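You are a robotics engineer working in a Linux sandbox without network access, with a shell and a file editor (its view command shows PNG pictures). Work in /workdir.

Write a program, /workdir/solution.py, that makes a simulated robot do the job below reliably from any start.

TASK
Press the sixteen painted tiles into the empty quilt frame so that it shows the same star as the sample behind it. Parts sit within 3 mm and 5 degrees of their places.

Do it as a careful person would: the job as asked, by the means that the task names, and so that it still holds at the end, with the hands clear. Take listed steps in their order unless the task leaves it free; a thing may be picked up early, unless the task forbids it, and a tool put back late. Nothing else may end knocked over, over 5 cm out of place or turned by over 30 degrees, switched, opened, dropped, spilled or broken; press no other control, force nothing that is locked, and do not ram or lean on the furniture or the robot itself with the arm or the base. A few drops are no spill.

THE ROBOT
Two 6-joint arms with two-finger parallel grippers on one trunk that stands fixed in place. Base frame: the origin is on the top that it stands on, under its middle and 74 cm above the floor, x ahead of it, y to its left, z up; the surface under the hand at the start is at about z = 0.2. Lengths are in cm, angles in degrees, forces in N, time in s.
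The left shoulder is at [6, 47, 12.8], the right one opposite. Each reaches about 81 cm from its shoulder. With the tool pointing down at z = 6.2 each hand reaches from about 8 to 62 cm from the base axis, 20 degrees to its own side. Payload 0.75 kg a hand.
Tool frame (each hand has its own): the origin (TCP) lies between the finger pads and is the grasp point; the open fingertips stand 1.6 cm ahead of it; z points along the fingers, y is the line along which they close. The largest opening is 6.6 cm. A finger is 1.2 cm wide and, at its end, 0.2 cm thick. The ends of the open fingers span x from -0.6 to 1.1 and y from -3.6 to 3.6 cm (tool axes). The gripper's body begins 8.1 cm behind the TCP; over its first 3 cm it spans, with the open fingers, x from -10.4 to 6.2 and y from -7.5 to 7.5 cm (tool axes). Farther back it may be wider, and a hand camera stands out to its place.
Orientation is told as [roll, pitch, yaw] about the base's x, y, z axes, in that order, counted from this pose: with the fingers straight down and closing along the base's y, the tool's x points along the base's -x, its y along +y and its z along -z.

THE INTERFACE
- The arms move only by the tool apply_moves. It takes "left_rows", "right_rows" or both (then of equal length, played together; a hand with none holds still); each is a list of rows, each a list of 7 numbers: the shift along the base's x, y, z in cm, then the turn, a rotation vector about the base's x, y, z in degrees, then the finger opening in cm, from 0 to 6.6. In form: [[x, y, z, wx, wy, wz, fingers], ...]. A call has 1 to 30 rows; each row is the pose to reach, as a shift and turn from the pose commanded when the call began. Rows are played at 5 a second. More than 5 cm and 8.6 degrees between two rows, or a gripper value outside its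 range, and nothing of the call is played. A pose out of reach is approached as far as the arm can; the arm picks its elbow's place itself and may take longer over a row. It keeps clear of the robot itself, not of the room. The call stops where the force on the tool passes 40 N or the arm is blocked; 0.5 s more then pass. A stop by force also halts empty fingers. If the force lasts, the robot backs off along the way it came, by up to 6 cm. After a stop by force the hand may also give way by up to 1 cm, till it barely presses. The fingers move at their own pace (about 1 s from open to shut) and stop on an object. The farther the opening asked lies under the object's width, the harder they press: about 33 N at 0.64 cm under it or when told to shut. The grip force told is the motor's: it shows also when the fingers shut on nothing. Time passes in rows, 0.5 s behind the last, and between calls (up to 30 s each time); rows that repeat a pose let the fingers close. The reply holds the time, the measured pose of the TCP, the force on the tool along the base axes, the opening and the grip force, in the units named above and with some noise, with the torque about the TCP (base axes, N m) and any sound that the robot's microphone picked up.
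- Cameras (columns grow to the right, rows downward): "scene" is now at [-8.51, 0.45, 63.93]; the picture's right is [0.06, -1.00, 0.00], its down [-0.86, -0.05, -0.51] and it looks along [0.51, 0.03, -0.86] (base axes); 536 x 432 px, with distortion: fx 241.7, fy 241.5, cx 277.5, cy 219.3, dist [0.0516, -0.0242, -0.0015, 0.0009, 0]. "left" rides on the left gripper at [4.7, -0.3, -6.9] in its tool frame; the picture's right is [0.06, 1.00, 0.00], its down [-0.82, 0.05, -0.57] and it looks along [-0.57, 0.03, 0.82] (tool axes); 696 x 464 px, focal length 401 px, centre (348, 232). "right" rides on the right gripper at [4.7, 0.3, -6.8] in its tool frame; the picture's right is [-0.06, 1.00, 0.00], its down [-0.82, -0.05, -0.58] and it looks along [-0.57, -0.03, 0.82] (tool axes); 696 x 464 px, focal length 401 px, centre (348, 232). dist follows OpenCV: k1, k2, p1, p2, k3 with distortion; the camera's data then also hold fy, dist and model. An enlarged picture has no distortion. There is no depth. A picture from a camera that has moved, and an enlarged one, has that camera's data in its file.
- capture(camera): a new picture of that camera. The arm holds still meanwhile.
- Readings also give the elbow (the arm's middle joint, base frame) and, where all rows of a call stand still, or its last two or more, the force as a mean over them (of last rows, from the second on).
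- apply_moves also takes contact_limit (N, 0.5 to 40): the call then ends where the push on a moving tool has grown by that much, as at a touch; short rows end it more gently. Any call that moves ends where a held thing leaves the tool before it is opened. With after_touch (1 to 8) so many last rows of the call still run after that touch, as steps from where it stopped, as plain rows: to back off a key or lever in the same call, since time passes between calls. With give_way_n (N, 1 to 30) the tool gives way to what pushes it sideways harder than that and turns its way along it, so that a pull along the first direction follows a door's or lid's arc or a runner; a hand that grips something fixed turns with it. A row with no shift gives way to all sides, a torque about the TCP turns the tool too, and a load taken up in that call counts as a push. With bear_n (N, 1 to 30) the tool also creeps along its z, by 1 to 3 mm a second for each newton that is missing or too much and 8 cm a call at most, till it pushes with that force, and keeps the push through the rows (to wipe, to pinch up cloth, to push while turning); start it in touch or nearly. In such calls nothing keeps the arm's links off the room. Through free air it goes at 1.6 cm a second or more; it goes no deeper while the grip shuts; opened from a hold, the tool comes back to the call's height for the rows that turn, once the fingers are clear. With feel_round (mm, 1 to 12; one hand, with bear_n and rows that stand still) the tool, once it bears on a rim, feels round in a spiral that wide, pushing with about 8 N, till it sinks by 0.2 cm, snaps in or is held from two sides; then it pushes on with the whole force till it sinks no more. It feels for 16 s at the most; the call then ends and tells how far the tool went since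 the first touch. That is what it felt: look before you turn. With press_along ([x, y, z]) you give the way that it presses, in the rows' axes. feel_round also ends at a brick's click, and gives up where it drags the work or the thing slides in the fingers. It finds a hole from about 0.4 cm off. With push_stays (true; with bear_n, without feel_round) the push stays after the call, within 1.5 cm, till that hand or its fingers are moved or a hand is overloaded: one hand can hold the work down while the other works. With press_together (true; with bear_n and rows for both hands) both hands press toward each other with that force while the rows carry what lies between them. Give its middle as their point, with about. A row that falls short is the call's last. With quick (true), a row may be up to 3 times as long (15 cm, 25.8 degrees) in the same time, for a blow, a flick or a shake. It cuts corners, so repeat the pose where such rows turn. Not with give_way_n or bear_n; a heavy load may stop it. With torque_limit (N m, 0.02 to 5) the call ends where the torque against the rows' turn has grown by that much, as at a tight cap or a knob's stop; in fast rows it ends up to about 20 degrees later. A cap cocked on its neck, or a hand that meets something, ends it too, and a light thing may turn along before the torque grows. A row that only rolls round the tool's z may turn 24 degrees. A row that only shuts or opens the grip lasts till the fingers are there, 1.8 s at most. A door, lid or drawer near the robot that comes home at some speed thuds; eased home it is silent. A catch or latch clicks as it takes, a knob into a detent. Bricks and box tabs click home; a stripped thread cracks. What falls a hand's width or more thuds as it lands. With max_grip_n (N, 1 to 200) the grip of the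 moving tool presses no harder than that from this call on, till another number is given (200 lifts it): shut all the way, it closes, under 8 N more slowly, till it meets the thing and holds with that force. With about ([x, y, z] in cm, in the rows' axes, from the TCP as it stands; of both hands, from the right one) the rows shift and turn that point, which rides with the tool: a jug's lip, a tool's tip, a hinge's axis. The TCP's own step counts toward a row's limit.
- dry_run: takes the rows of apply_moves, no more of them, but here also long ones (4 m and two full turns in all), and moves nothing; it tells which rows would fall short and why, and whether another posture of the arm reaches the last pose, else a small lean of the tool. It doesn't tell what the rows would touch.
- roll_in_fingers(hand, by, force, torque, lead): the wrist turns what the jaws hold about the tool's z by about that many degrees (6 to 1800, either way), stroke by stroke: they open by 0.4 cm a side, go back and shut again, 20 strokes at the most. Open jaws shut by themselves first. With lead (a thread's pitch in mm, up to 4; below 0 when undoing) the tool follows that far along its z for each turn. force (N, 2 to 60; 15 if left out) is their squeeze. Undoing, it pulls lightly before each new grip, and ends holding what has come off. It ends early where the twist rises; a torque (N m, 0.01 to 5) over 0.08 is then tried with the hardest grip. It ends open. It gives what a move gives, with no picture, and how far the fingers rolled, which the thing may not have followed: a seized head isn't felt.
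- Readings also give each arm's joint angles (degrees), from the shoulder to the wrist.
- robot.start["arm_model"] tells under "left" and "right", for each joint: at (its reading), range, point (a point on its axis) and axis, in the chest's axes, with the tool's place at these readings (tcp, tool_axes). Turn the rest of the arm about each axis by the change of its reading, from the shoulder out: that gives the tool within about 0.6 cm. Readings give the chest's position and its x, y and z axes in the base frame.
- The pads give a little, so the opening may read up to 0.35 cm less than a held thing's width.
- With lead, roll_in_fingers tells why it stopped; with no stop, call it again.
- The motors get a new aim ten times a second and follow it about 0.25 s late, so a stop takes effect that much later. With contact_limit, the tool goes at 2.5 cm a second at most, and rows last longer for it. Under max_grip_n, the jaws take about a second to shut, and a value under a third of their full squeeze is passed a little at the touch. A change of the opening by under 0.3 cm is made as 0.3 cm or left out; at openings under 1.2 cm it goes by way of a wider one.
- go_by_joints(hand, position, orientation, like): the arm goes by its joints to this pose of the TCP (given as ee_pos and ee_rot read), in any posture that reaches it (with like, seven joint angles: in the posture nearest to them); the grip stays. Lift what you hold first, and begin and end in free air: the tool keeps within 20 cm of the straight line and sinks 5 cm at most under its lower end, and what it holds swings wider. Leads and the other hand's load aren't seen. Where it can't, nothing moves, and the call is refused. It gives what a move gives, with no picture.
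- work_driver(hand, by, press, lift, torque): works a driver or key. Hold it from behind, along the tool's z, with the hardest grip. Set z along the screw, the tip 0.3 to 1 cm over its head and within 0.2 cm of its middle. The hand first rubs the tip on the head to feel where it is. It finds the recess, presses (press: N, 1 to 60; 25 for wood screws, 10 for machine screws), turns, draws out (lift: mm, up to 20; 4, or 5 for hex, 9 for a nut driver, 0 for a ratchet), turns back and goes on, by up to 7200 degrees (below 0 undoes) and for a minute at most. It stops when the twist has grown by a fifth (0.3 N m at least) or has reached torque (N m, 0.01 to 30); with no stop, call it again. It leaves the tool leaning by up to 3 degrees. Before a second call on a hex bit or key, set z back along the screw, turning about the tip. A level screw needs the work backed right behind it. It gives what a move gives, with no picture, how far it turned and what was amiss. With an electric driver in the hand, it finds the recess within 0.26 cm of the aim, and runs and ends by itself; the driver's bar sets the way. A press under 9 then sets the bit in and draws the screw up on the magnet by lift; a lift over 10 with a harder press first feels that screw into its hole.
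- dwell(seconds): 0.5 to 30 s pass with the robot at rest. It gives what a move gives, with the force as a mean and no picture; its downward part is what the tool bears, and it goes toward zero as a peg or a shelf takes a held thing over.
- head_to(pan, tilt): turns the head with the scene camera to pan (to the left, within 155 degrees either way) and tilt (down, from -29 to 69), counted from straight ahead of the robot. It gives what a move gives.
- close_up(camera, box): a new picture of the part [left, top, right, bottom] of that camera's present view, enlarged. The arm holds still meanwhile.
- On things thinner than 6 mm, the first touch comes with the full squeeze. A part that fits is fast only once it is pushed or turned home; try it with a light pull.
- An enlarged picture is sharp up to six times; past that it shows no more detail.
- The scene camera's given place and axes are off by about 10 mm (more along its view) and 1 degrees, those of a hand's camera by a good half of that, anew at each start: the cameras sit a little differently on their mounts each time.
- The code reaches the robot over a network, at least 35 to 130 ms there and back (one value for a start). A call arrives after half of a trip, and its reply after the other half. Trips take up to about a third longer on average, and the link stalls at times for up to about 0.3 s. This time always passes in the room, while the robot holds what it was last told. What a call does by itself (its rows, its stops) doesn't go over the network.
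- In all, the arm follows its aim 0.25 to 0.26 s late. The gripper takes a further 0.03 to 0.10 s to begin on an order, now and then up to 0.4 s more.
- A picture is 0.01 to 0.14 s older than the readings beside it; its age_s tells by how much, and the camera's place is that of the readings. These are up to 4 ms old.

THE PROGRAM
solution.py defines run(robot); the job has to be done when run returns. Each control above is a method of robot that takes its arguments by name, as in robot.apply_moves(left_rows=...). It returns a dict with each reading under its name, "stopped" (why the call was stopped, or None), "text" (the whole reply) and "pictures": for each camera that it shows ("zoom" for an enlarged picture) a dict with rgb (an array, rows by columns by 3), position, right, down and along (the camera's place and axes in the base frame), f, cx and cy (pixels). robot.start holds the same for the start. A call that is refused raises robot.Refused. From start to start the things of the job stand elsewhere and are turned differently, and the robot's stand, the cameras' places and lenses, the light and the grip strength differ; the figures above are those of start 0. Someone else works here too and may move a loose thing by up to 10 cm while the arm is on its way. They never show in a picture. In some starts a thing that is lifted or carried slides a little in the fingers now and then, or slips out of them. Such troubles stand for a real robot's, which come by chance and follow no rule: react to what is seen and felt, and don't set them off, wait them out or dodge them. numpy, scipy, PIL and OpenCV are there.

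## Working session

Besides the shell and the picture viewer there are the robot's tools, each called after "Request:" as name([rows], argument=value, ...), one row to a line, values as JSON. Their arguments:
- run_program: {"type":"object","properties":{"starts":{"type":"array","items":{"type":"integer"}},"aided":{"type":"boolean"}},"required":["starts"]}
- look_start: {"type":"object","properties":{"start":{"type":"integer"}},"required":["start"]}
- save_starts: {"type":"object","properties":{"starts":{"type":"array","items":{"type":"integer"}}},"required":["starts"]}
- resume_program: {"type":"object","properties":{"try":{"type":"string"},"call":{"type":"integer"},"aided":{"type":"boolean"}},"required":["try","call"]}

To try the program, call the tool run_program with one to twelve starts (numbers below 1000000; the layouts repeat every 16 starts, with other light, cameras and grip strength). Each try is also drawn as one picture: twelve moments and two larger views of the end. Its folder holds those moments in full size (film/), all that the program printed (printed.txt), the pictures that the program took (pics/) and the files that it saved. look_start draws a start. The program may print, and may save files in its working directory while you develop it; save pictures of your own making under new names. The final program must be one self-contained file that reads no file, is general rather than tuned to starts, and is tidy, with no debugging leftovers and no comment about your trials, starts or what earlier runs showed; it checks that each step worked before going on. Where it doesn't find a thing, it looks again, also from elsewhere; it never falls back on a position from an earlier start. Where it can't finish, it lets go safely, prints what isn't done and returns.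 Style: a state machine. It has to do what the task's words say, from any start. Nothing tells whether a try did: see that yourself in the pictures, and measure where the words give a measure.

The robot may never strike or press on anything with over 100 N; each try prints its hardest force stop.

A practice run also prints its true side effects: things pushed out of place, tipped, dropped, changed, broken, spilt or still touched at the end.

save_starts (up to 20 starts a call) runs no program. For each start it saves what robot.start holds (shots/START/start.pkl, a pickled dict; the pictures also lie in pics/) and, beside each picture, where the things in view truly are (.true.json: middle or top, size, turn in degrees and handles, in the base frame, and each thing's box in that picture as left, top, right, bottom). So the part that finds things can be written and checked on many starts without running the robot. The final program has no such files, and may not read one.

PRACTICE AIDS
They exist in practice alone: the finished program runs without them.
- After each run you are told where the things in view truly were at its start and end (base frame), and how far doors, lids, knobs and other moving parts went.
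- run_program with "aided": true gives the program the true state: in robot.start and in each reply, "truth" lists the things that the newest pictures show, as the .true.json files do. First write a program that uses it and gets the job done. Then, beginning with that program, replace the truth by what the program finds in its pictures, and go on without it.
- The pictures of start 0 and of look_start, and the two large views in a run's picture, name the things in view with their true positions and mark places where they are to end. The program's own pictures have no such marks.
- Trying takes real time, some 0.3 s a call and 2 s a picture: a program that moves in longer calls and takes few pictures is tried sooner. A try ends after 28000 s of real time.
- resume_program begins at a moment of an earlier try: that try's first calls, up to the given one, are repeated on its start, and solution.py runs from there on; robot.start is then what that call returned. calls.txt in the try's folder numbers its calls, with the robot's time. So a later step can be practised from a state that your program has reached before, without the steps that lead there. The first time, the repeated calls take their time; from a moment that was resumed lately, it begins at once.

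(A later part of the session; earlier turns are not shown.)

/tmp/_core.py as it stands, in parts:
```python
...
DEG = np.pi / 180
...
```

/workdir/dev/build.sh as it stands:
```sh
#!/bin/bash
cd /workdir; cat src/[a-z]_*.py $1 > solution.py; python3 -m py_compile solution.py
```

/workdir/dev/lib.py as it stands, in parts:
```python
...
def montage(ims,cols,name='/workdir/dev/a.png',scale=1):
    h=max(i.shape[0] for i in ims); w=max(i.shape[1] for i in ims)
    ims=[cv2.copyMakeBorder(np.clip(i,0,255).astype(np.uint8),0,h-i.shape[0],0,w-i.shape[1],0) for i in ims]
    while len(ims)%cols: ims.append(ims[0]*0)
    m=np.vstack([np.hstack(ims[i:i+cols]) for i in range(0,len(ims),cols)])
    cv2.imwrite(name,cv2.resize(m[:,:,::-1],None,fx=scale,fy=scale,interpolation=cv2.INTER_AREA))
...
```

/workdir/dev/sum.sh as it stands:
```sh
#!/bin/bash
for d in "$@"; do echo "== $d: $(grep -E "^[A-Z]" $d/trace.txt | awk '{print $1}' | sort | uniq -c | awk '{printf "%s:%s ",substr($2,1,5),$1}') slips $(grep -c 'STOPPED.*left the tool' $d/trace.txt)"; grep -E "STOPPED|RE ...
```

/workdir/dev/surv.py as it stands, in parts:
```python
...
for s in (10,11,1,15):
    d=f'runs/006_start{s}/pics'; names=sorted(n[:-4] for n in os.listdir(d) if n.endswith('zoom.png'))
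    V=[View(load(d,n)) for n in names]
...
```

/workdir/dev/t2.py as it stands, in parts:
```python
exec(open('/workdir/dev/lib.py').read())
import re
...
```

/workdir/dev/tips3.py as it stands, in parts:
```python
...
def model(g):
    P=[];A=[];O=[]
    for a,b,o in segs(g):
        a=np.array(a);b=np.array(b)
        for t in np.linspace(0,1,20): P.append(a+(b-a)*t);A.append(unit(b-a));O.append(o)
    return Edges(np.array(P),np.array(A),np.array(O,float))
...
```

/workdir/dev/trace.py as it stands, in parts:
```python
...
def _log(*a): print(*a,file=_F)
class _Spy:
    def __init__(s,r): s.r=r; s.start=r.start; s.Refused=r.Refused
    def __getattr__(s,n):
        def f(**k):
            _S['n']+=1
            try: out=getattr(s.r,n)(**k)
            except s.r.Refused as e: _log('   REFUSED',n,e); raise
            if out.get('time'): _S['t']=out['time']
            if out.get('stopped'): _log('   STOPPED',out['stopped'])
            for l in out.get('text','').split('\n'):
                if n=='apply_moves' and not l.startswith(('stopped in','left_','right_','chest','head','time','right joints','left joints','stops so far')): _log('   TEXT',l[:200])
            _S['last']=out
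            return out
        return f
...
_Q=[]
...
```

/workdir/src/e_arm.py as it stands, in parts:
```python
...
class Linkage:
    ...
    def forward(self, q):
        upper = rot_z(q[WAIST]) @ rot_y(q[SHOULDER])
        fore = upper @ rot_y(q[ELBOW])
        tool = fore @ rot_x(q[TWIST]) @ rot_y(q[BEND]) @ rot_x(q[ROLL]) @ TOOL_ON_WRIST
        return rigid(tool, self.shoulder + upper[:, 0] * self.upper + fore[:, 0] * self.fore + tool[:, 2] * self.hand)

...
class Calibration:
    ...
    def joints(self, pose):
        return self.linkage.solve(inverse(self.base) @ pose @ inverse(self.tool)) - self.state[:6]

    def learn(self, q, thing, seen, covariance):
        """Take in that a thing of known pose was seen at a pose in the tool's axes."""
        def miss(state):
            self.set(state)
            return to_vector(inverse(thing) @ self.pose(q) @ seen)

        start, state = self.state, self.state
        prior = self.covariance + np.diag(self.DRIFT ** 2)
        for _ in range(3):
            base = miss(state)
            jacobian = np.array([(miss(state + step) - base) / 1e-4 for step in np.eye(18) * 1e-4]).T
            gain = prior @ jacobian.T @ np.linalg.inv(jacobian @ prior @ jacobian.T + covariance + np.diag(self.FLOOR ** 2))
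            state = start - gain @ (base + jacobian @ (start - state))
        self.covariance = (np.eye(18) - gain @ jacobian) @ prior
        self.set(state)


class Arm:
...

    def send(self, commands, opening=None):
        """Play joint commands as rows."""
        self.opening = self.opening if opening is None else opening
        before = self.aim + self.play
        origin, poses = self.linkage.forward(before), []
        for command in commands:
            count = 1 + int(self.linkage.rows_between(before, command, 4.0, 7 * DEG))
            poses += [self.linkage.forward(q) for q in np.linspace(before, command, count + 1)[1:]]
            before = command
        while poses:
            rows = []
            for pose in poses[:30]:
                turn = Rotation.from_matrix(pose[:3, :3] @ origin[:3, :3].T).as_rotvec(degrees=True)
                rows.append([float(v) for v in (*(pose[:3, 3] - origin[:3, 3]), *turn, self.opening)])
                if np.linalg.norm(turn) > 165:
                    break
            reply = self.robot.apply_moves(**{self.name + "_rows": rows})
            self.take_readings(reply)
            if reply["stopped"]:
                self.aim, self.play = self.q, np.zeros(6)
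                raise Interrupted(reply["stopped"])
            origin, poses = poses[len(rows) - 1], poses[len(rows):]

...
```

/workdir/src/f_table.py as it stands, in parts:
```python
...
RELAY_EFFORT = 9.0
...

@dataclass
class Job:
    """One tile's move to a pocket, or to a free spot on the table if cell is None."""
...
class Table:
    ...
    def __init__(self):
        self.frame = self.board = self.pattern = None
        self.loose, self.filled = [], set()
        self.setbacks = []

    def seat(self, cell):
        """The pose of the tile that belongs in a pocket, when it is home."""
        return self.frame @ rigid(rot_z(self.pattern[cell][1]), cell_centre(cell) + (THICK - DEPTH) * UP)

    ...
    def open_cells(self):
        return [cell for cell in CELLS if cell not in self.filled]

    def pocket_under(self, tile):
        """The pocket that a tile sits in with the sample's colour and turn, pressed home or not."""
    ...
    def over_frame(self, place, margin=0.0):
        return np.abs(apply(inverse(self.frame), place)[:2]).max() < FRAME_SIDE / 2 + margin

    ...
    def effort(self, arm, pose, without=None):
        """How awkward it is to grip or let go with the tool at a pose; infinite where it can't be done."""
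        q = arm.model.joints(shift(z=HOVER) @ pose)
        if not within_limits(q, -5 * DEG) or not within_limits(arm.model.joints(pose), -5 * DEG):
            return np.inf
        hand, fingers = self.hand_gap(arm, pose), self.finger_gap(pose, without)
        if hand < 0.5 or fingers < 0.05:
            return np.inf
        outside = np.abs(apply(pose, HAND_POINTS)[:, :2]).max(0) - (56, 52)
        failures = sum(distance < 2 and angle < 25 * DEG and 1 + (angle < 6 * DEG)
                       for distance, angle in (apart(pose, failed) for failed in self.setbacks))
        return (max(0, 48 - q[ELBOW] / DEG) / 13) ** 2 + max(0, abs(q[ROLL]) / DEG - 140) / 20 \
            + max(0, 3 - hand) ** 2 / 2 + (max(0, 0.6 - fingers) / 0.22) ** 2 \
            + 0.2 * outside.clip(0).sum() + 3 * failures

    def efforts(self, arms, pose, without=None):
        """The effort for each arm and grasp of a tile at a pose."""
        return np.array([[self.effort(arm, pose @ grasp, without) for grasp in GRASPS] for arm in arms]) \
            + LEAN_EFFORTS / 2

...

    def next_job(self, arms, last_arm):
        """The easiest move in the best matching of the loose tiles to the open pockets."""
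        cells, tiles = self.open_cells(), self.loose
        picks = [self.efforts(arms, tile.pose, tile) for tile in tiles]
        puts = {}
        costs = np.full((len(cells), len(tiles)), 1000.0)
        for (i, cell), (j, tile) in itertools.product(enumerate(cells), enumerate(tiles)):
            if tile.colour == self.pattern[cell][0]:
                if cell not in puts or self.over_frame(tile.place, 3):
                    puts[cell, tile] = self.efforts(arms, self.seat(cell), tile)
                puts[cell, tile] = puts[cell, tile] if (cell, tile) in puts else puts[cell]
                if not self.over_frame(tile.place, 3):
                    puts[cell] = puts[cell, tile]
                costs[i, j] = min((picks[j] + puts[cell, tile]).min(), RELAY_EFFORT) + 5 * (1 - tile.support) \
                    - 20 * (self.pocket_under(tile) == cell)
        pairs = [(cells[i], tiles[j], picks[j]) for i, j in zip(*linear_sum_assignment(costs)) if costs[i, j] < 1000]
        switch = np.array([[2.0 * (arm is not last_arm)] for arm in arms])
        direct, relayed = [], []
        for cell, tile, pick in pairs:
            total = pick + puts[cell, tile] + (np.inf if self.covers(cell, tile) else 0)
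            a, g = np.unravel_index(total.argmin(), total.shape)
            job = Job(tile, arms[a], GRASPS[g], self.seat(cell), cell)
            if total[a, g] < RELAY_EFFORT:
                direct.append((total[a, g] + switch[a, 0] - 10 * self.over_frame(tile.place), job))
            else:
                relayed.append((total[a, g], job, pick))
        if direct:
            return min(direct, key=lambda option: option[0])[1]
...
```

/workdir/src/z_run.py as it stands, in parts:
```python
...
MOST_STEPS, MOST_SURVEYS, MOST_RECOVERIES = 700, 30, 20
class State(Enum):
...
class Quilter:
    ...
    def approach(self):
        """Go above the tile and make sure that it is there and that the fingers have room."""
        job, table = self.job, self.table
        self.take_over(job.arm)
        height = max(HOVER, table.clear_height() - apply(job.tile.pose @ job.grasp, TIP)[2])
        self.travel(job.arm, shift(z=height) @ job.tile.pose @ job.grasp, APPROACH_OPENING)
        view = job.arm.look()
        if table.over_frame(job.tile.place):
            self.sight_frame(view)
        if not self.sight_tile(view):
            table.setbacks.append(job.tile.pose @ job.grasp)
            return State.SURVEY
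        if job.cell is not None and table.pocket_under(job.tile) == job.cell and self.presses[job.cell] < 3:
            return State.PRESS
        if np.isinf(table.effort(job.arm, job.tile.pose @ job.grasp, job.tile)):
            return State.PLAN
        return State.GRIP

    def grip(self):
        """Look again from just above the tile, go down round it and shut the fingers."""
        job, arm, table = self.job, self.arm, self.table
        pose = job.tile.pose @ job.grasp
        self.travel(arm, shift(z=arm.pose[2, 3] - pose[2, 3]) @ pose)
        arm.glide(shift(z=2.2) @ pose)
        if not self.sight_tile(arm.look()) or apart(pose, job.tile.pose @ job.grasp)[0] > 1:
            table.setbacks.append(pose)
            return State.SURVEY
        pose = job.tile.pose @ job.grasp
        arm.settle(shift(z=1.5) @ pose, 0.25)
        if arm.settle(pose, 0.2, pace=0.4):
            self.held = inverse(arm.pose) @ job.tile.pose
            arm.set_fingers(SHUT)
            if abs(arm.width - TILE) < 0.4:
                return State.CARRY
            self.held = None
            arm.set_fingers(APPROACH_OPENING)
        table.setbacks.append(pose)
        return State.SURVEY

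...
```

```bash
cd /workdir; python3 - <<'E'
p='src/e_arm.py'; s=open(p).read()
s=s.replace('''                turn = Rotation.from_matrix(pose[:3, :3] @ origin[:3, :3].T).as_rotvec(degrees=True)
                rows.append([float(v) for v in (*(pose[:3, 3] - origin[:3, 3]), *turn, self.opening)])
                if np.linalg.norm(turn) > 165:
                    break
''','''                rows.append(self.row(origin, pose))
                if np.linalg.norm(rows[-1][3:6]) > 165:
                    break
''')
s=s.replace('''    def send(self, commands, opening=None):''','''    def row(self, origin, pose):
        turn = Rotation.from_matrix(pose[:3, :3] @ origin[:3, :3].T).as_rotvec(degrees=True)
        return [float(value) for value in (*(pose[:3, 3] - origin[:3, 3]), *turn, self.opening)]

    def can_reach(self, pose):
        """Ask the robot whether the arm can go on to a pose nearby without meeting its own body."""
        row = self.row(self.linkage.forward(self.aim + self.play), self.linkage.forward(self.model.joints(pose)))
        return "fall short" not in self.robot.dry_run(**{self.name + "_rows": [row]})["text"]

    def send(self, commands, opening=None):''')
s=s.replace('''            gain = prior @ jacobian.T @ np.linalg.inv(jacobian @ prior @ jacobian.T + covariance + np.diag(self.FLOOR ** 2))
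''','''            gain = prior @ jacobian.T @ np.linalg.inv(jacobian @ prior @ jacobian.T + noise)
''').replace('''        prior = self.covariance + np.diag(self.DRIFT ** 2)
''','''        prior, noise = self.covariance + np.diag(self.DRIFT ** 2), covariance + np.diag(self.FLOOR ** 2)
''')
open(p,'w').write(s)

p='src/f_table.py'; s=open(p).read()
s=s.replace("        self.setbacks = []\n","        self.setbacks, self.blocked = [], []\n")
s=s.replace('''        if hand < 0.5 or fingers < 0.05:
            return np.inf
''','''        if hand < 0.5 or fingers < 0.05 or count_alike(pose, self.blocked, 6 * DEG):
            return np.inf
''')
s=s.replace('''        failures = sum(distance < 2 and angle < 25 * DEG and 1 + (angle < 6 * DEG)
                       for distance, angle in (apart(pose, failed) for failed in self.setbacks))
''','''        failures = sum(count_alike(pose, self.setbacks, angle * DEG) for angle in (6, 25))
''')
s=s.replace('''@dataclass
class Job:''','''def count_alike(pose, others, angle):
    return sum(np.linalg.norm((other - pose)[:3, 3]) < 2 and apart(pose, other)[1] < angle for other in others)


@dataclass
class Job:''')
a=s.index('    def next_job'); b=s.index('        switch = np.array')
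s=s[:a]+'''    def matching(self, arms):
        """The best pairing of open pockets and loose tiles, as (cell, tile, efforts to pick, efforts to put)."""
        cells, pairs = self.open_cells(), {}
        puts = {cell: self.efforts(arms, self.seat(cell)) for cell in cells}
        costs = np.full((len(cells), len(self.loose)), 1000.0)
        for j, tile in enumerate(self.loose):
            pick = self.efforts(arms, tile.pose, tile)
            for i, cell in enumerate(cells):
                if tile.colour == self.pattern[cell][0]:
                    put = self.efforts(arms, self.seat(cell), tile) if self.over_frame(tile.place, 3) else puts[cell]
                    pairs[i, j] = (cell, tile, pick, put)
                    costs[i, j] = min((pick + put).min(), RELAY_EFFORT) + 5 * (1 - tile.support) \\
                        - 20 * (self.pocket_under(tile) == cell)
        return [pairs[pair] for pair in zip(*linear_sum_assignment(costs)) if pair in pairs]

    def next_job(self, arms, last_arm):
        """The easiest move of a tile to its pocket or, where none can go there directly, toward it."""
'''+s[b:]
s=s.replace('''        for cell, tile, pick in pairs:
            total = pick + puts[cell, tile] + (''','''        for cell, tile, pick, put in self.matching(arms):
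            total = pick + put + (''')
open(p,'w').write(s)

p='src/z_run.py'; s=open(p).read()
s=s.replace('''        if np.isinf(table.effort(job.arm, job.tile.pose @ job.grasp, job.tile)):
            return State.PLAN
        return State.GRIP
''','''        pose = job.tile.pose @ job.grasp
        if not job.arm.can_reach(pose):
            table.blocked.append(pose)
        return State.GRIP if np.isfinite(table.effort(job.arm, pose, job.tile)) else State.PLAN
''')
open(p,'w').write(s)

s=open('dev/trace.py').read()
s=s.replace("            try: out=getattr(s.r,n)(**k)\n","            try: out=_hook(s.r,n,k)\n")
s=s.replace("class _Spy:","def _hook(r,n,k): return getattr(r,n)(**k)\nclass _Spy:")
s=s.replace("            _S['last']=out\n","            if n=='dry_run' and 'short' in out['text']: _log('   DRY',out['text'][:150])\n            if n=='apply_moves': _S['last']=out\n")
open('dev/trace.py','w').write(s)
open('dev/drops.py','w').write('''

import random as _rn
MOST_RECOVERIES=MOST_SURVEYS=60
def _hook(r,n,k):
    q=_Q[0]
    if n=='apply_moves' and q._in=='carry' and q.held is not None and q.tries==0 and _S['p']<14:
        key=q.arm.name+'_rows'; rows=k[key]
        if len(rows)>8 and np.linalg.norm(rows[-1][:2])>3 and _rn.random()<.55:
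            _S['p']+=1; cut=_rn.randrange(2,len(rows)-2)
            rows=[list(x) for x in rows[:cut+3]]
            for x in rows[cut:]: x[6]=6.0
            r.apply_moves(**{key:rows}); r.apply_moves(**{key:[[0,0,2,0,0,0,6.0]]}); out=r.apply_moves(**{key:[[0,0,0,0,0,0,0.]]})
            out['stopped']='FORCED left the tool at %s'%out[q.arm.name+'_ee_pos']; return out
    return getattr(r,n)(**k)
''')
E
cat dev/trace.py dev/drops.py > /tmp/tail.py; dev/build.sh /tmp/tail.py; sed -i 's/STOPPED|REFUSED/DRY|STOPPED|REFUSED/' dev/sum.sh; cat dev/q3.py | head -30
```

```text
import pickle,sys; sys.path.insert(0,'dev')
from kin import *
np.set_printoptions(precision=2,suppress=True,linewidth=200,sign=' ',floatmode='fixed')
log=pickle.load(open('runs/004_start0/log.pkl','rb'))
pc=pr=None
for n,l in enumerate(log):
    h=l['h'];r=l['r']
    if h!='left' or not l['tag'].startswith('fine'): continue
    qc=np.degrees(ik(h,*pose(l['p'],l['e']))); qr=np.degrees(ik(h,*pose(r[h+'_ee_pos'],r[h+'_ee_rot'])))
    if pc is not None and l['tag']!='fine1': print('dc',qc-pc,'dq',qr-pr,'lag',qc-qr)
    pc,pr=qc,qr
```

Request:
run_program(starts=[24,28,30,26,17,19])

```text
start 24: the program ran to its end; ended at 3579 s after 2449 calls; force stops 0; side effects: none; picture: runs/016_start24/film.png
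truly, at the start (base frame, cm): green and cream tile middle [14.8, 9.0, 1.0], turned -79.0 degrees; green and cream tile middle [20.3, -37.9, 1.0], turned -68.0 degrees; green and cream tile middle [46.3, 28.1, 1.0], turned 107.0 degrees; green and cream tile middle [32.1, 27.1, 1.0], turned -96.0 degrees; red and cream tile middle [16.9, -30.9, 1.0], turned -4.0 degrees; red and cream tile middle [44.0, -18.3, 1.0], turned 4.0 degrees; red and cream tile middle [16.5, 17.6, 1.0], turned -86.0 degrees; red and cream tile middle [29.0, 18.1, 1.0], turned 156.0 degrees; red and cream tile middle [41.8, 39.5, 1.0], turned 14.0 degrees; red and cream tile middle [51.2, 14.3, 1.0], turned -116.0 degrees; red and cream tile middle [36.9, -38.3, 1.0], turned 84.0 degrees; red and cream tile middle [34.4, -21.0, 1.0], turned -72.0 degrees; blue and yellow tile middle [34.6, -28.9, 1.0], turned 89.0 degrees; blue and yellow tile middle [19.6, 30.8, 1.0], turned -39.0 degrees; blue and yellow tile middle [51.9, -26.3, 1.0], turned -67.0 degrees; blue and yellow tile middle [26.5, -25.4, 1.0], turned 88.0 degrees
truly, at the end (base frame, cm): 
Not done: no tile is home in row 1 column 1, row 1 column 3, row 2 column 2 (counted from the far left).

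start 28: the program ran to its end; ended at 1164 s after 715 calls; force stops 0; side effects: none; picture: runs/016_start28/film.png
truly, at the start (base frame, cm): green and cream tile middle [13.7, 24.8, 1.0], turned -69.0 degrees; green and cream tile middle [14.6, -34.9, 1.0], turned -71.0 degrees; green and cream tile middle [44.4, 25.8, 1.0], turned -58.0 degrees; green and cream tile middle [34.9, 31.6, 1.0], turned -128.0 degrees; red and cream tile middle [12.1, -20.1, 1.0], turned -27.0 degrees; red and cream tile middle [39.2, -16.4, 1.0], turned -18.0 degrees; red and cream tile middle [24.3, 31.8, 1.0], turned -110.0 degrees; red and cream tile middle [23.7, 19.6, 1.0], turned 158.0 degrees; red and cream tile middle [32.2, 42.0, 1.0], turned -86.0 degrees; red and cream tile middle [33.7, 23.8, 1.0], turned -104.0 degrees; red and cream tile middle [20.9, -26.9, 1.0], turned 180.0 degrees; red and cream tile middle [26.7, -13.3, 1.0], turned -86.0 degrees; blue and yellow tile middle [28.0, -20.4, 1.0], turned 89.0 degrees; blue and yellow tile middle [20.0, 42.4, 1.0], turned -61.0 degrees; blue and yellow tile middle [31.5, -28.1, 1.0], turned -151.0 degrees; blue and yellow tile middle [12.4, -11.8, 1.0], turned 111.0 degrees
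truly, at the end (base frame, cm): green and cream tile middle [40.6, 12.6, 1.9], turned 180.0 degrees; green and cream tile middle [40.6, -6.5, 1.9], turned 90.0 degrees; green and cream tile middle [21.4, -6.5, 1.9], turned 0.0 degrees; green and cream tile middle [21.5, 12.5, 1.9], turned -90.0 degrees; red and cream tile middle [21.4, -0.2, 1.9], turned 90.0 degrees; red and cream tile middle [27.8, -6.5, 1.9], turned -90.0 degrees; red and cream tile middle [27.8, 12.5, 1.9], turned 1.0 degrees; red and cream tile middle [21.5, 6.1, 1.9], turned -180.0 degrees; red and cream tile middle [34.2, 12.5, 1.9], turned 90.0 degrees; red and cream tile middle [40.6, 6.2, 1.9], turned -90.0 degrees; red and cream tile middle [40.6, -0.2, 1.9], turned 0.0 degrees; red and cream tile middle [34.2, -6.5, 1.9], turned 180.0 degrees; blue and yellow tile middle [27.8, -0.2, 1.9], turned -90.0 degrees; blue and yellow tile middle [34.2, 6.1, 1.9], turned 90.0 degrees; blue and yellow tile middle [34.2, -0.2, 1.9], turned -1.0 degrees; blue and yellow tile middle [27.8, 6.2, 1.9], turned 180.0 degrees
All sixteen tiles are home and match the sample.

start 30: the program ran to its end; ended at 1121 s after 678 calls; force stops 0; side effects: none; picture: runs/016_start30/film.png
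truly, at the start (base frame, cm): green and cream tile middle [11.7, 21.0, 1.0], turned -121.0 degrees; green and cream tile middle [9.0, -32.3, 1.0], turned 174.0 degrees; green and cream tile middle [35.4, 33.2, 1.0], turned 93.0 degrees; green and cream tile middle [21.5, 22.9, 1.0], turned -87.0 degrees; red and cream tile middle [12.6, -22.4, 1.0], turned -16.0 degrees; red and cream tile middle [43.1, -19.1, 1.0], turned 20.0 degrees; red and cream tile middle [12.7, 31.7, 1.0], turned -110.0 degrees; red and cream tile middle [28.1, 24.2, 1.0], turned -180.0 degrees; red and cream tile middle [34.7, 42.1, 1.0], turned -107.0 degrees; red and cream tile middle [38.5, 22.9, 1.0], turned -104.0 degrees; red and cream tile middle [22.4, -34.1, 1.0], turned 137.0 degrees; red and cream tile middle [30.8, -17.3, 1.0], turned -70.0 degrees; blue and yellow tile middle [28.1, -25.9, 1.0], turned 96.0 degrees; blue and yellow tile middle [21.4, 36.1, 1.0], turned -81.0 degrees; blue and yellow tile middle [39.4, -29.2, 1.0], turned -56.0 degrees; blue and yellow tile middle [10.4, -6.4, 1.0], turned 95.0 degrees
truly, at the end (base frame, cm): green and cream tile middle [40.6, 12.6, 1.9], turned -180.0 degrees; green and cream tile middle [21.5, -6.5, 1.9], turned 0.0 degrees; green and cream tile middle [30.1, 26.9, 2.3], turned 34.0 degrees; green and cream tile middle [21.5, 12.5, 1.9], turned -90.0 degrees; red and cream tile middle [21.4, -0.2, 1.9], turned 90.0 degrees; red and cream tile middle [34.2, -6.5, 1.9], turned -180.0 degrees; red and cream tile middle [35.9, 22.6, 2.3], turned -138.0 degrees; red and cream tile middle [26.9, 25.0, 1.0], turned -49.0 degrees; red and cream tile middle [34.0, 28.2, 2.3], turned -4.0 degrees; red and cream tile middle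 [27.8, 12.5, 1.9], turned 0.0 degrees; red and cream tile middle [40.6, -0.2, 1.9], turned 0.0 degrees; red and cream tile middle [27.8, -6.5, 1.9], turned -90.0 degrees; blue and yellow tile middle [27.8, -0.2, 1.9], turned -90.0 degrees; blue and yellow tile middle [26.7, 18.8, 2.3], turned 1.0 degrees; blue and yellow tile middle [34.2, -0.2, 1.9], turned -1.0 degrees; blue and yellow tile middle [27.8, 6.2, 1.9], turned -180.0 degrees
Not done: no tile is home in row 1 column 2, row 1 column 4, row 2 column 1, row 2 column 2, row 4 column 2 (counted from the far left).

start 26: the program ran to its end; ended at 1726 s after 1017 calls; force stops 4, the hardest at 47 N; side effects: none; picture: runs/016_start26/film.png
truly, at the start (base frame, cm): green and cream tile middle [19.0, 1.2, 1.0], turned 154.0 degrees; green and cream tile middle [17.3, -36.5, 1.0], turned -88.0 degrees; green and cream tile middle [49.0, 19.2, 1.0], turned 106.0 degrees; green and cream tile middle [32.6, 15.4, 1.0], turned -91.0 degrees; red and cream tile middle [24.0, -42.9, 1.0], turned -14.0 degrees; red and cream tile middle [46.1, -32.7, 1.0], turned 29.0 degrees; red and cream tile middle [21.1, 16.4, 1.0], turned -67.0 degrees; red and cream tile middle [26.5, 4.5, 1.0], turned -163.0 degrees; red and cream tile middle [32.8, 24.1, 1.0], turned -111.0 degrees; red and cream tile middle [45.5, 11.2, 1.0], turned -98.0 degrees; red and cream tile middle [40.1, -49.9, 1.0], turned 157.0 degrees; red and cream tile middle [34.4, -33.5, 1.0], turned -52.0 degrees; blue and yellow tile middle [33.8, -42.6, 1.0], turned 101.0 degrees; blue and yellow tile middle [11.7, 18.3, 1.0], turned -75.0 degrees; blue and yellow tile middle [47.8, -42.3, 1.0], turned -95.0 degrees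; blue and yellow tile middle [14.2, -28.4, 1.0], turned 108.0 degrees
truly, at the end (base frame, cm): 
Not done: no tile is home in row 1 column 1, row 2 column 1 (counted from the far left).

start 17: the program ran to its end; ended at 3573 s after 2431 calls; force stops 0; side effects: none; picture: runs/016_start17/film.png
truly, at the start (base frame, cm): green and cream tile middle [17.9, 23.8, 1.0], turned -99.0 degrees; green and cream tile middle [9.4, -32.5, 1.0], turned -118.0 degrees; green and cream tile middle [46.4, 27.1, 1.0], turned 97.0 degrees; green and cream tile middle [26.1, 31.0, 1.0], turned 91.0 degrees; red and cream tile middle [20.0, -30.4, 1.0], turned -17.0 degrees; red and cream tile middle [45.7, -14.9, 1.0], turned 32.0 degrees; red and cream tile middle [19.5, 32.0, 1.0], turned -84.0 degrees; red and cream tile middle [26.8, 23.3, 1.0], turned -175.0 degrees; red and cream tile middle [34.2, 31.0, 1.0], turned 79.0 degrees; red and cream tile middle [34.9, 22.7, 1.0], turned -100.0 degrees; red and cream tile middle [33.6, -36.5, 1.0], turned 161.0 degrees; red and cream tile middle [34.9, -17.6, 1.0], turned 44.0 degrees; blue and yellow tile middle [27.6, -29.5, 1.0], turned 92.0 degrees; blue and yellow tile middle [33.4, 44.7, 1.0], turned -126.0 degrees; blue and yellow tile middle [42.1, -26.2, 1.0], turned -105.0 degrees; blue and yellow tile middle [19.1, -15.8, 1.0], turned 72.0 degrees
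truly, at the end (base frame, cm): green and cream tile middle [40.6, 12.6, 1.9], turned 179.0 degrees; green and cream tile middle [40.6, -6.5, 1.9], turned 90.0 degrees; green and cream tile middle [13.6, 22.3, 1.0], turned -179.0 degrees; green and cream tile middle [21.5, -6.5, 1.9], turned 0.0 degrees; red and cream tile middle [13.3, -16.3, 1.0], turned 180.0 degrees; red and cream tile middle [27.8, -6.6, 1.9], turned -90.0 degrees; red and cream tile middle [40.6, -0.2, 1.9], turned 0.0 degrees; red and cream tile middle [34.2, 12.5, 1.9], turned 90.0 degrees; red and cream tile middle [40.6, 6.1, 1.9], turned -90.0 degrees; red and cream tile middle [27.9, 12.5, 1.9], turned 0.0 degrees; red and cream tile middle [21.4, -0.2, 1.9], turned 90.0 degrees; red and cream tile middle [21.5, 6.2, 1.9], turned 180.0 degrees; blue and yellow tile middle [27.8, -0.2, 1.9], turned -90.0 degrees; blue and yellow tile middle [27.8, 6.2, 1.9], turned 180.0 degrees; blue and yellow tile middle [30.7, -13.5, 1.7], turned -153.0 degrees; blue and yellow tile middle [34.2, -0.2, 1.9], turned 0.0 degrees
Not done: no tile is home in row 2 column 2, row 2 column 4, row 4 column 1 (counted from the far left).

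start 19: the program ran to its end; ended at 3330 s after 2383 calls; force stops 0; side effects: none; picture: runs/016_start19/film.png
truly, at the start (base frame, cm): green and cream tile middle [20.0, 20.0, 1.0], turned -87.0 degrees; green and cream tile middle [17.5, -38.0, 1.0], turned -127.0 degrees; green and cream tile middle [43.3, 27.1, 1.0], turned -5.0 degrees; green and cream tile middle [33.0, 27.2, 1.0], turned -90.0 degrees; red and cream tile middle [13.5, -29.8, 1.0], turned -9.0 degrees; red and cream tile middle [45.2, -18.6, 1.0], turned 4.0 degrees; red and cream tile middle [22.4, 26.7, 1.0], turned -97.0 degrees; red and cream tile middle [30.4, 17.7, 1.0], turned -156.0 degrees; red and cream tile middle [33.0, 37.3, 1.0], turned -118.0 degrees; red and cream tile middle [40.6, 18.2, 1.0], turned -167.0 degrees; red and cream tile middle [44.1, -40.3, 1.0], turned 141.0 degrees; red and cream tile middle [38.1, -22.5, 1.0], turned -88.0 degrees; blue and yellow tile middle [27.4, -31.5, 1.0], turned 93.0 degrees; blue and yellow tile middle [24.8, 36.4, 1.0], turned -73.0 degrees; blue and yellow tile middle [38.4, -30.4, 1.0], turned -59.0 degrees; blue and yellow tile middle [13.5, -20.3, 1.0], turned -62.0 degrees
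truly, at the end (base frame, cm): green and cream tile middle [26.4, 7.5, 1.9], turned -90.0 degrees; green and cream tile middle [15.6, 1.9, 1.0], turned -180.0 degrees; green and cream tile middle [45.6, 7.6, 1.9], turned 180.0 degrees; green and cream tile middle [38.5, -7.1, 3.8], turned 41.0 degrees; red and cream tile middle [33.6, -16.5, 2.3], turned 17.0 degrees; red and cream tile middle [26.4, -5.2, 1.9], turned 90.0 degrees; red and cream tile middle [40.6, 6.6, 3.8], turned -77.0 degrees; red and cream tile middle [39.2, 7.5, 1.9], turned 91.0 degrees; red and cream tile middle [26.5, 1.1, 1.9], turned 180.0 degrees; red and cream tile middle [32.9, 7.5, 1.9], turned 0.0 degrees; red and cream tile middle [39.2, -11.6, 1.9], turned 180.0 degrees; red and cream tile middle [32.8, -11.6, 1.9], turned -90.0 degrees; blue and yellow tile middle [39.2, -5.2, 1.9], turned 0.0 degrees; blue and yellow tile middle [39.2, 1.1, 1.9], turned 90.0 degrees; blue and yellow tile middle [32.9, 1.1, 1.9], turned 180.0 degrees; blue and yellow tile middle [32.8, -5.2, 1.9], turned -90.0 degrees
Not done: no tile is home in row 1 column 2, row 1 column 3, row 1 column 4 (counted from the far left).
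```

```bash
cd /workdir; dev/sum.sh runs/016_* | cut -c1-200 | uniq -c | head -50; python3 - <<'E'
exec(open('/workdir/dev/lib.py').read())
ims=[]
for s in (24,30,26,17,19):
    d=f'runs/016_start{s}/pics/'; n=sorted((x for x in os.listdir(d) if 'zoom.png' in x),key=lambda x:int(x.split('_')[0]))
    im=cv2.imread(d+n[-3])[:,:,::-1].copy(); cv2.putText(im,f'{s} {n[-3]}',(5,20),0,.6,(255,255,0),2); ims.append(im)
    if s==30: ims.append(cv2.imread(d+n[-2])[:,:,::-1])
montage(ims,3)
E
```

```text
      1 == runs/016_start17: APPRO:115 CALIB:2 CARRY:112 FINIS:1 GRIP:112 INSER:15 PLAN:117 PRESS:16 RECOV:14 RELEA:97 SET_D:83 SURVE:18  slips 14
      1 == runs/016_start19: APPRO:114 CALIB:2 CARRY:113 FINIS:1 GRIP:114 INSER:13 PLAN:115 PRESS:13 RECOV:14 RELEA:99 SET_D:86 SURVE:17  slips 14
      1 == runs/016_start24: APPRO:114 CALIB:2 CARRY:109 FINIS:1 GRIP:111 INSER:15 PLAN:120 PRESS:17 RECOV:14 RELEA:95 SET_D:81 SURVE:23  slips 14
      1 == runs/016_start26: APPRO:34 CALIB:2 CARRY:44 FINIS:1 GRIP:32 INSER:27 PLAN:40 PRESS:18 RECOV:18 RELEA:18 SET_D:2 SURVE:25  slips 14
      1    STOPPED stopped in row 8 (right hand): the force on the tool passed its limit at 45 N (the readings are from after the stop); the commanded pose is now the measured on
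      1    INTERRUPTED stopped in row 8 (right hand): the force on the tool passed its limit at 45 N (the readings are from after the stop); the commanded pose is now the measure
      1    STOPPED stopped in row 9 (right hand): the force on the tool passed its limit at 45 N (the readings are from after the stop); the commanded pose is now the measured on
      1    INTERRUPTED stopped in row 9 (right hand): the force on the tool passed its limit at 45 N (the readings are from after the stop); the commanded pose is now the measure
      1    STOPPED stopped in row 9 (right hand): the force on the tool passed its limit at 44 N (the readings are from after the stop); the commanded pose is now the measured on
      1    INTERRUPTED stopped in row 9 (right hand): the force on the tool passed its limit at 44 N (the readings are from after the stop); the commanded pose is now the measure
      1    STOPPED stopped in row 8 (right hand): the force on the tool passed its limit at 47 N (the readings are from after the stop); the commanded pose is now the measured on
      1    INTERRUPTED stopped in row 8 (right hand): the force on the tool passed its limit at 47 N (the readings are from after the stop); the commanded pose is now the measure
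      1 == runs/016_start28: APPRO:29 CALIB:2 CARRY:26 FINIS:1 GRIP:26 INSER:16 PLAN:31 PRESS:17 RECOV:10 RELEA:16 SURVE:13  slips 10
      1    DRY left hand would fall short: row 1 (row 1: the arm would meet the robot's body; short by 1.2 cm and 0.0 degrees; no clear posture reaches the last pose
      1 == runs/016_start30: APPRO:25 CALIB:2 CARRY:25 FINIS:1 GRIP:25 INSER:11 PLAN:31 PRESS:11 RECOV:14 RELEA:11 SURVE:21  slips 14
```

View /workdir/dev/a.png

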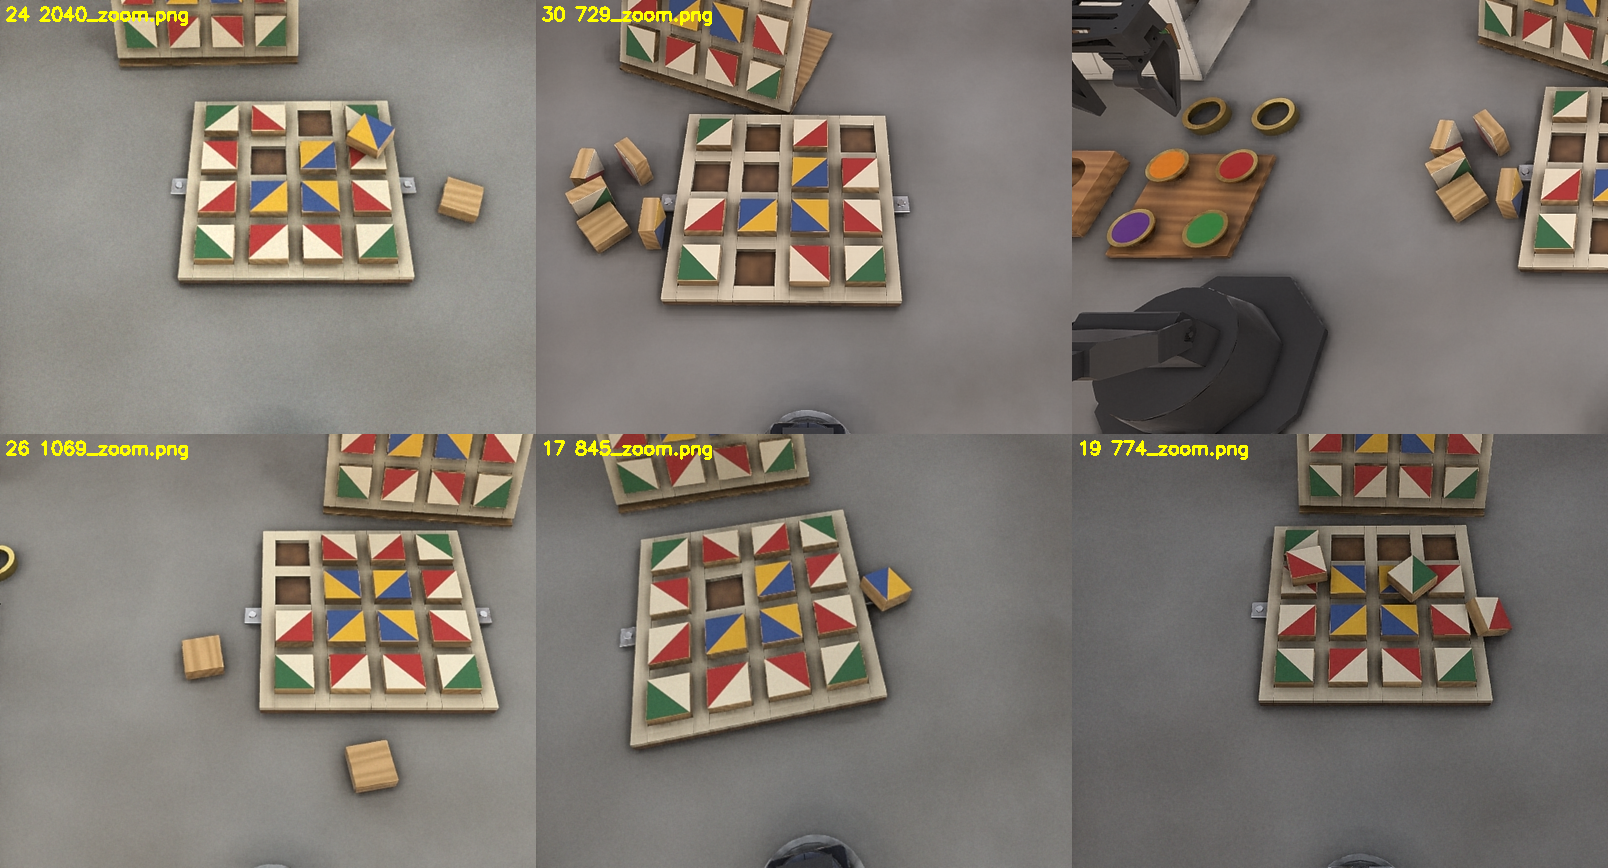

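```bash
cd /workdir; for s in 19 17 24; do echo == $s; grep -E "job|loose|FORCED" runs/016_start$s/trace.txt | grep -v INTERR | cut -c1-130 | awk '/-> \[/{n++; if(n>3) next} {print}' | tail -9; done; echo == 30; grep board runs/016_start30/trace.txt | cut -c1-130 | sed -n '1p;$p'; echo == 26; grep -n -B14 -m1 "passed its limit" runs/016_start26/trace.txt | cut -c1-130;  grep -B30 "STOPPED.*passed its limit" runs/016_start26/trace.txt | grep -E "job|^[A-Z]|STOPPED" | cut -c1-90 | tail -22
python3 - <<'E'
exec(open('/workdir/dev/lib.py').read())
d='runs/016_start30/pics/'; n=sorted((x for x in os.listdir(d) if 'scene.png' in x),key=lambda x:int(x.split('_')[0]))
montage([cv2.imread(d+x)[40:300,150:400,::-1] for x in (n[1],n[4],n[8],n[12],n[-1])],5,scale=1.2)
E
```

```text
== 19
   STOPPED FORCED left the tool at [26.49, 1.82, 8.82]
  loose 3 g(18,-40,1.9|0.9) r(42,5,3.5|0.8) g(26,2,3.5|0.8)
  job right green [26.1   1.71  3.45] -> (0, 3) lean 0 effort 2.1+0.0 cpu 0.1
   STOPPED FORCED left the tool at [41.09, -7.81, 9.76]
  loose 3 g(18,-40,1.9|0.9) r(42,5,3.5|0.8) g(40,-9,3.5|0.8)
  job right green [ 17.55 -39.92   1.9 ] -> (3, 3) lean 27 effort 1.3+0.2 cpu 0.1
  loose 14 g(27,-13,3.5|1.0) g(27,6,3.5|0.9) r(27,-7,3.5|0.9) b(33,-1,3.5|0.8) g(40,-9,3.5|0.8) r(33,6,3.5|0.8) r(33,-13,3.5|0.8) 
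  job right green [ 26.63 -13.15   3.45] -> [16.   0.   1.9] lean 0 effort 0.0+0.0 cpu 0.5
  job left green [16.   -0.02  1.9 ] -> [16.   0.   1.9] lean 0 effort 0.0+0.0 cpu 0.5
== 17
  job right red [33.72 -5.21  2.79] -> (1, 3) lean 0 effort 0.0+0.0 cpu 0.1
  loose 0 
  loose 2 r(27,-5,3.5|0.9) b(33,-4,3.5|0.8)
  job right blue [32.94 -3.8   3.45] -> (1, 1) lean 27 effort 0.9+1.7 cpu 0.1
   STOPPED FORCED left the tool at [30.57, -14.73, 8.33]
  loose 16 g(22,-5,3.5|1.0) r(34,14,3.5|1.0) g(41,14,3.5|0.9) g(41,-5,3.5|0.9) b(32,-13,1.9|0.9) r(22,1,3.5|0.9) r(41,7,3.5|0.9) r
  job right red [34.29 -5.2   3.45] -> [ 13.  -15.    1.9] lean 0 effort 0.0+0.0 cpu 0.7
  job left green [20.95 14.01  2.79] -> [13.  24.   1.9] lean 0 effort 0.0+0.0 cpu 0.8
  job left green [12.79 24.01  1.95] -> [13.  24.   1.9] lean 0 effort 0.0+0.0 cpu 0.8
== 24
  loose 3 g(26,-13,2.8|1.0) g(16,-0,1.9|0.8) b(42,-14,3.5|0.7)
  job right green [ 25.51 -12.59   2.79] -> (3, 3) lean 0 effort 0.0+0.0 cpu 0.1
  job left green [15.99 -0.08  1.9 ] -> (3, 0) lean 0 effort 0.0+0.0 cpu 0.1
  loose 1 b(42,-14,3.5|0.7)
  loose 1 b(42,-14,3.5|0.7)
  loose 1 b(42,-14,3.5|0.7)
  loose 2 b(42,-13,3.5|0.7) r(32,-13,2.8|1.0)
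  job right red [ 31.83 -12.62   2.79] -> (2, 3) lean 0 effort 0.0+0.0 cpu 0.1
  loose 13 g(26,-13,3.5|1.0) g(26,6,3.5|0.9) r(38,6,3.5|0.9) r(32,6,3.5|0.9) r(32,-13,3.5|0.9) r(25,-6,3.5|0.9) b(32,-0,3.5|0.9) b
== 30
  frame [ 0.    0.   -0.37 32.36  2.76  1.55] board [-11.29 -60.99 -18.9   56.39  13.06  13.88] filled 0 doubts {}
  frame [ 0.    0.   -0.37 32.36  2.76  1.55] board [-11.29 -60.99 -18.9   56.39  13.06  13.88] filled 11 doubts {}
== 26
686-     miss [-0.08  0.12  0.76] 11
687-  held True [-0.17 -0.05  0.01 -0.1   0.01  0.08] 4.48
688-  frame True 0.91 154 [ 0.21  0.06 -0.03  0.03  0.    0.01]
689-INSERT t=1509 call=846
690-     [-6.84  6.82  0.25 -0.25 -0.26  1.16]
691-     [-6.7   6.76 -0.36 -0.47 -0.17  0.08]
692-     [-7.13  7.44  0.01 -0.   -0.02  0.1 ]
693-     [-0.84  0.72 -0.24 -0.07 -0.05 -0.65]
694-     [-0.54  0.53 -0.14 -0.07 -0.05 -0.68]
695-RELEASE t=1520 call=851
696-  frame True 0.95 202 [ 0.19 -0.04  0.06  0.01 -0.01 -0.  ]
697-  tiles 5 0.99 [-0.   -0.05 -0.1  -0.03 -0.04  0.01] z=2.80
698-  lies [-0.   -0.05 -0.1  -0.03 -0.04  0.01]
699-PRESS t=1524 call=855
700:   STOPPED stopped in row 8 (right hand): the force on the tool passed its limit at 45 N (the readings are from after the stop
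  job right green [ 25.65 -21.93   2.79] -> (3, 3) lean 0 effort 0.0+0.0 cpu 0.1
APPROACH t=1538 call=865
PRESS t=1548 call=868
   STOPPED stopped in row 9 (right hand): the force on the tool passed its limit at 45 N (
RECOVER t=1554 call=871
SURVEY t=1556 call=872
PLAN t=1569 call=880
  job right green [ 25.6  -21.95   2.79] -> (3, 3) lean 0 effort 0.1+0.0 cpu 0.1
APPROACH t=1569 call=880
PRESS t=1578 call=883
   STOPPED stopped in row 9 (right hand): the force on the tool passed its limit at 44 N (
RECOVER t=1584 call=886
SURVEY t=1586 call=887
PLAN t=1592 call=893
  job right green [ 25.64 -21.9    2.79] -> (3, 3) lean 0 effort 0.1+0.0 cpu 0.1
APPROACH t=1592 call=893
GRIP t=1601 call=897
CARRY t=1609 call=903
INSERT t=1612 call=906
RELEASE t=1623 call=911
PRESS t=1627 call=915
   STOPPED stopped in row 8 (right hand): the force on the tool passed its limit at 47 N (
```

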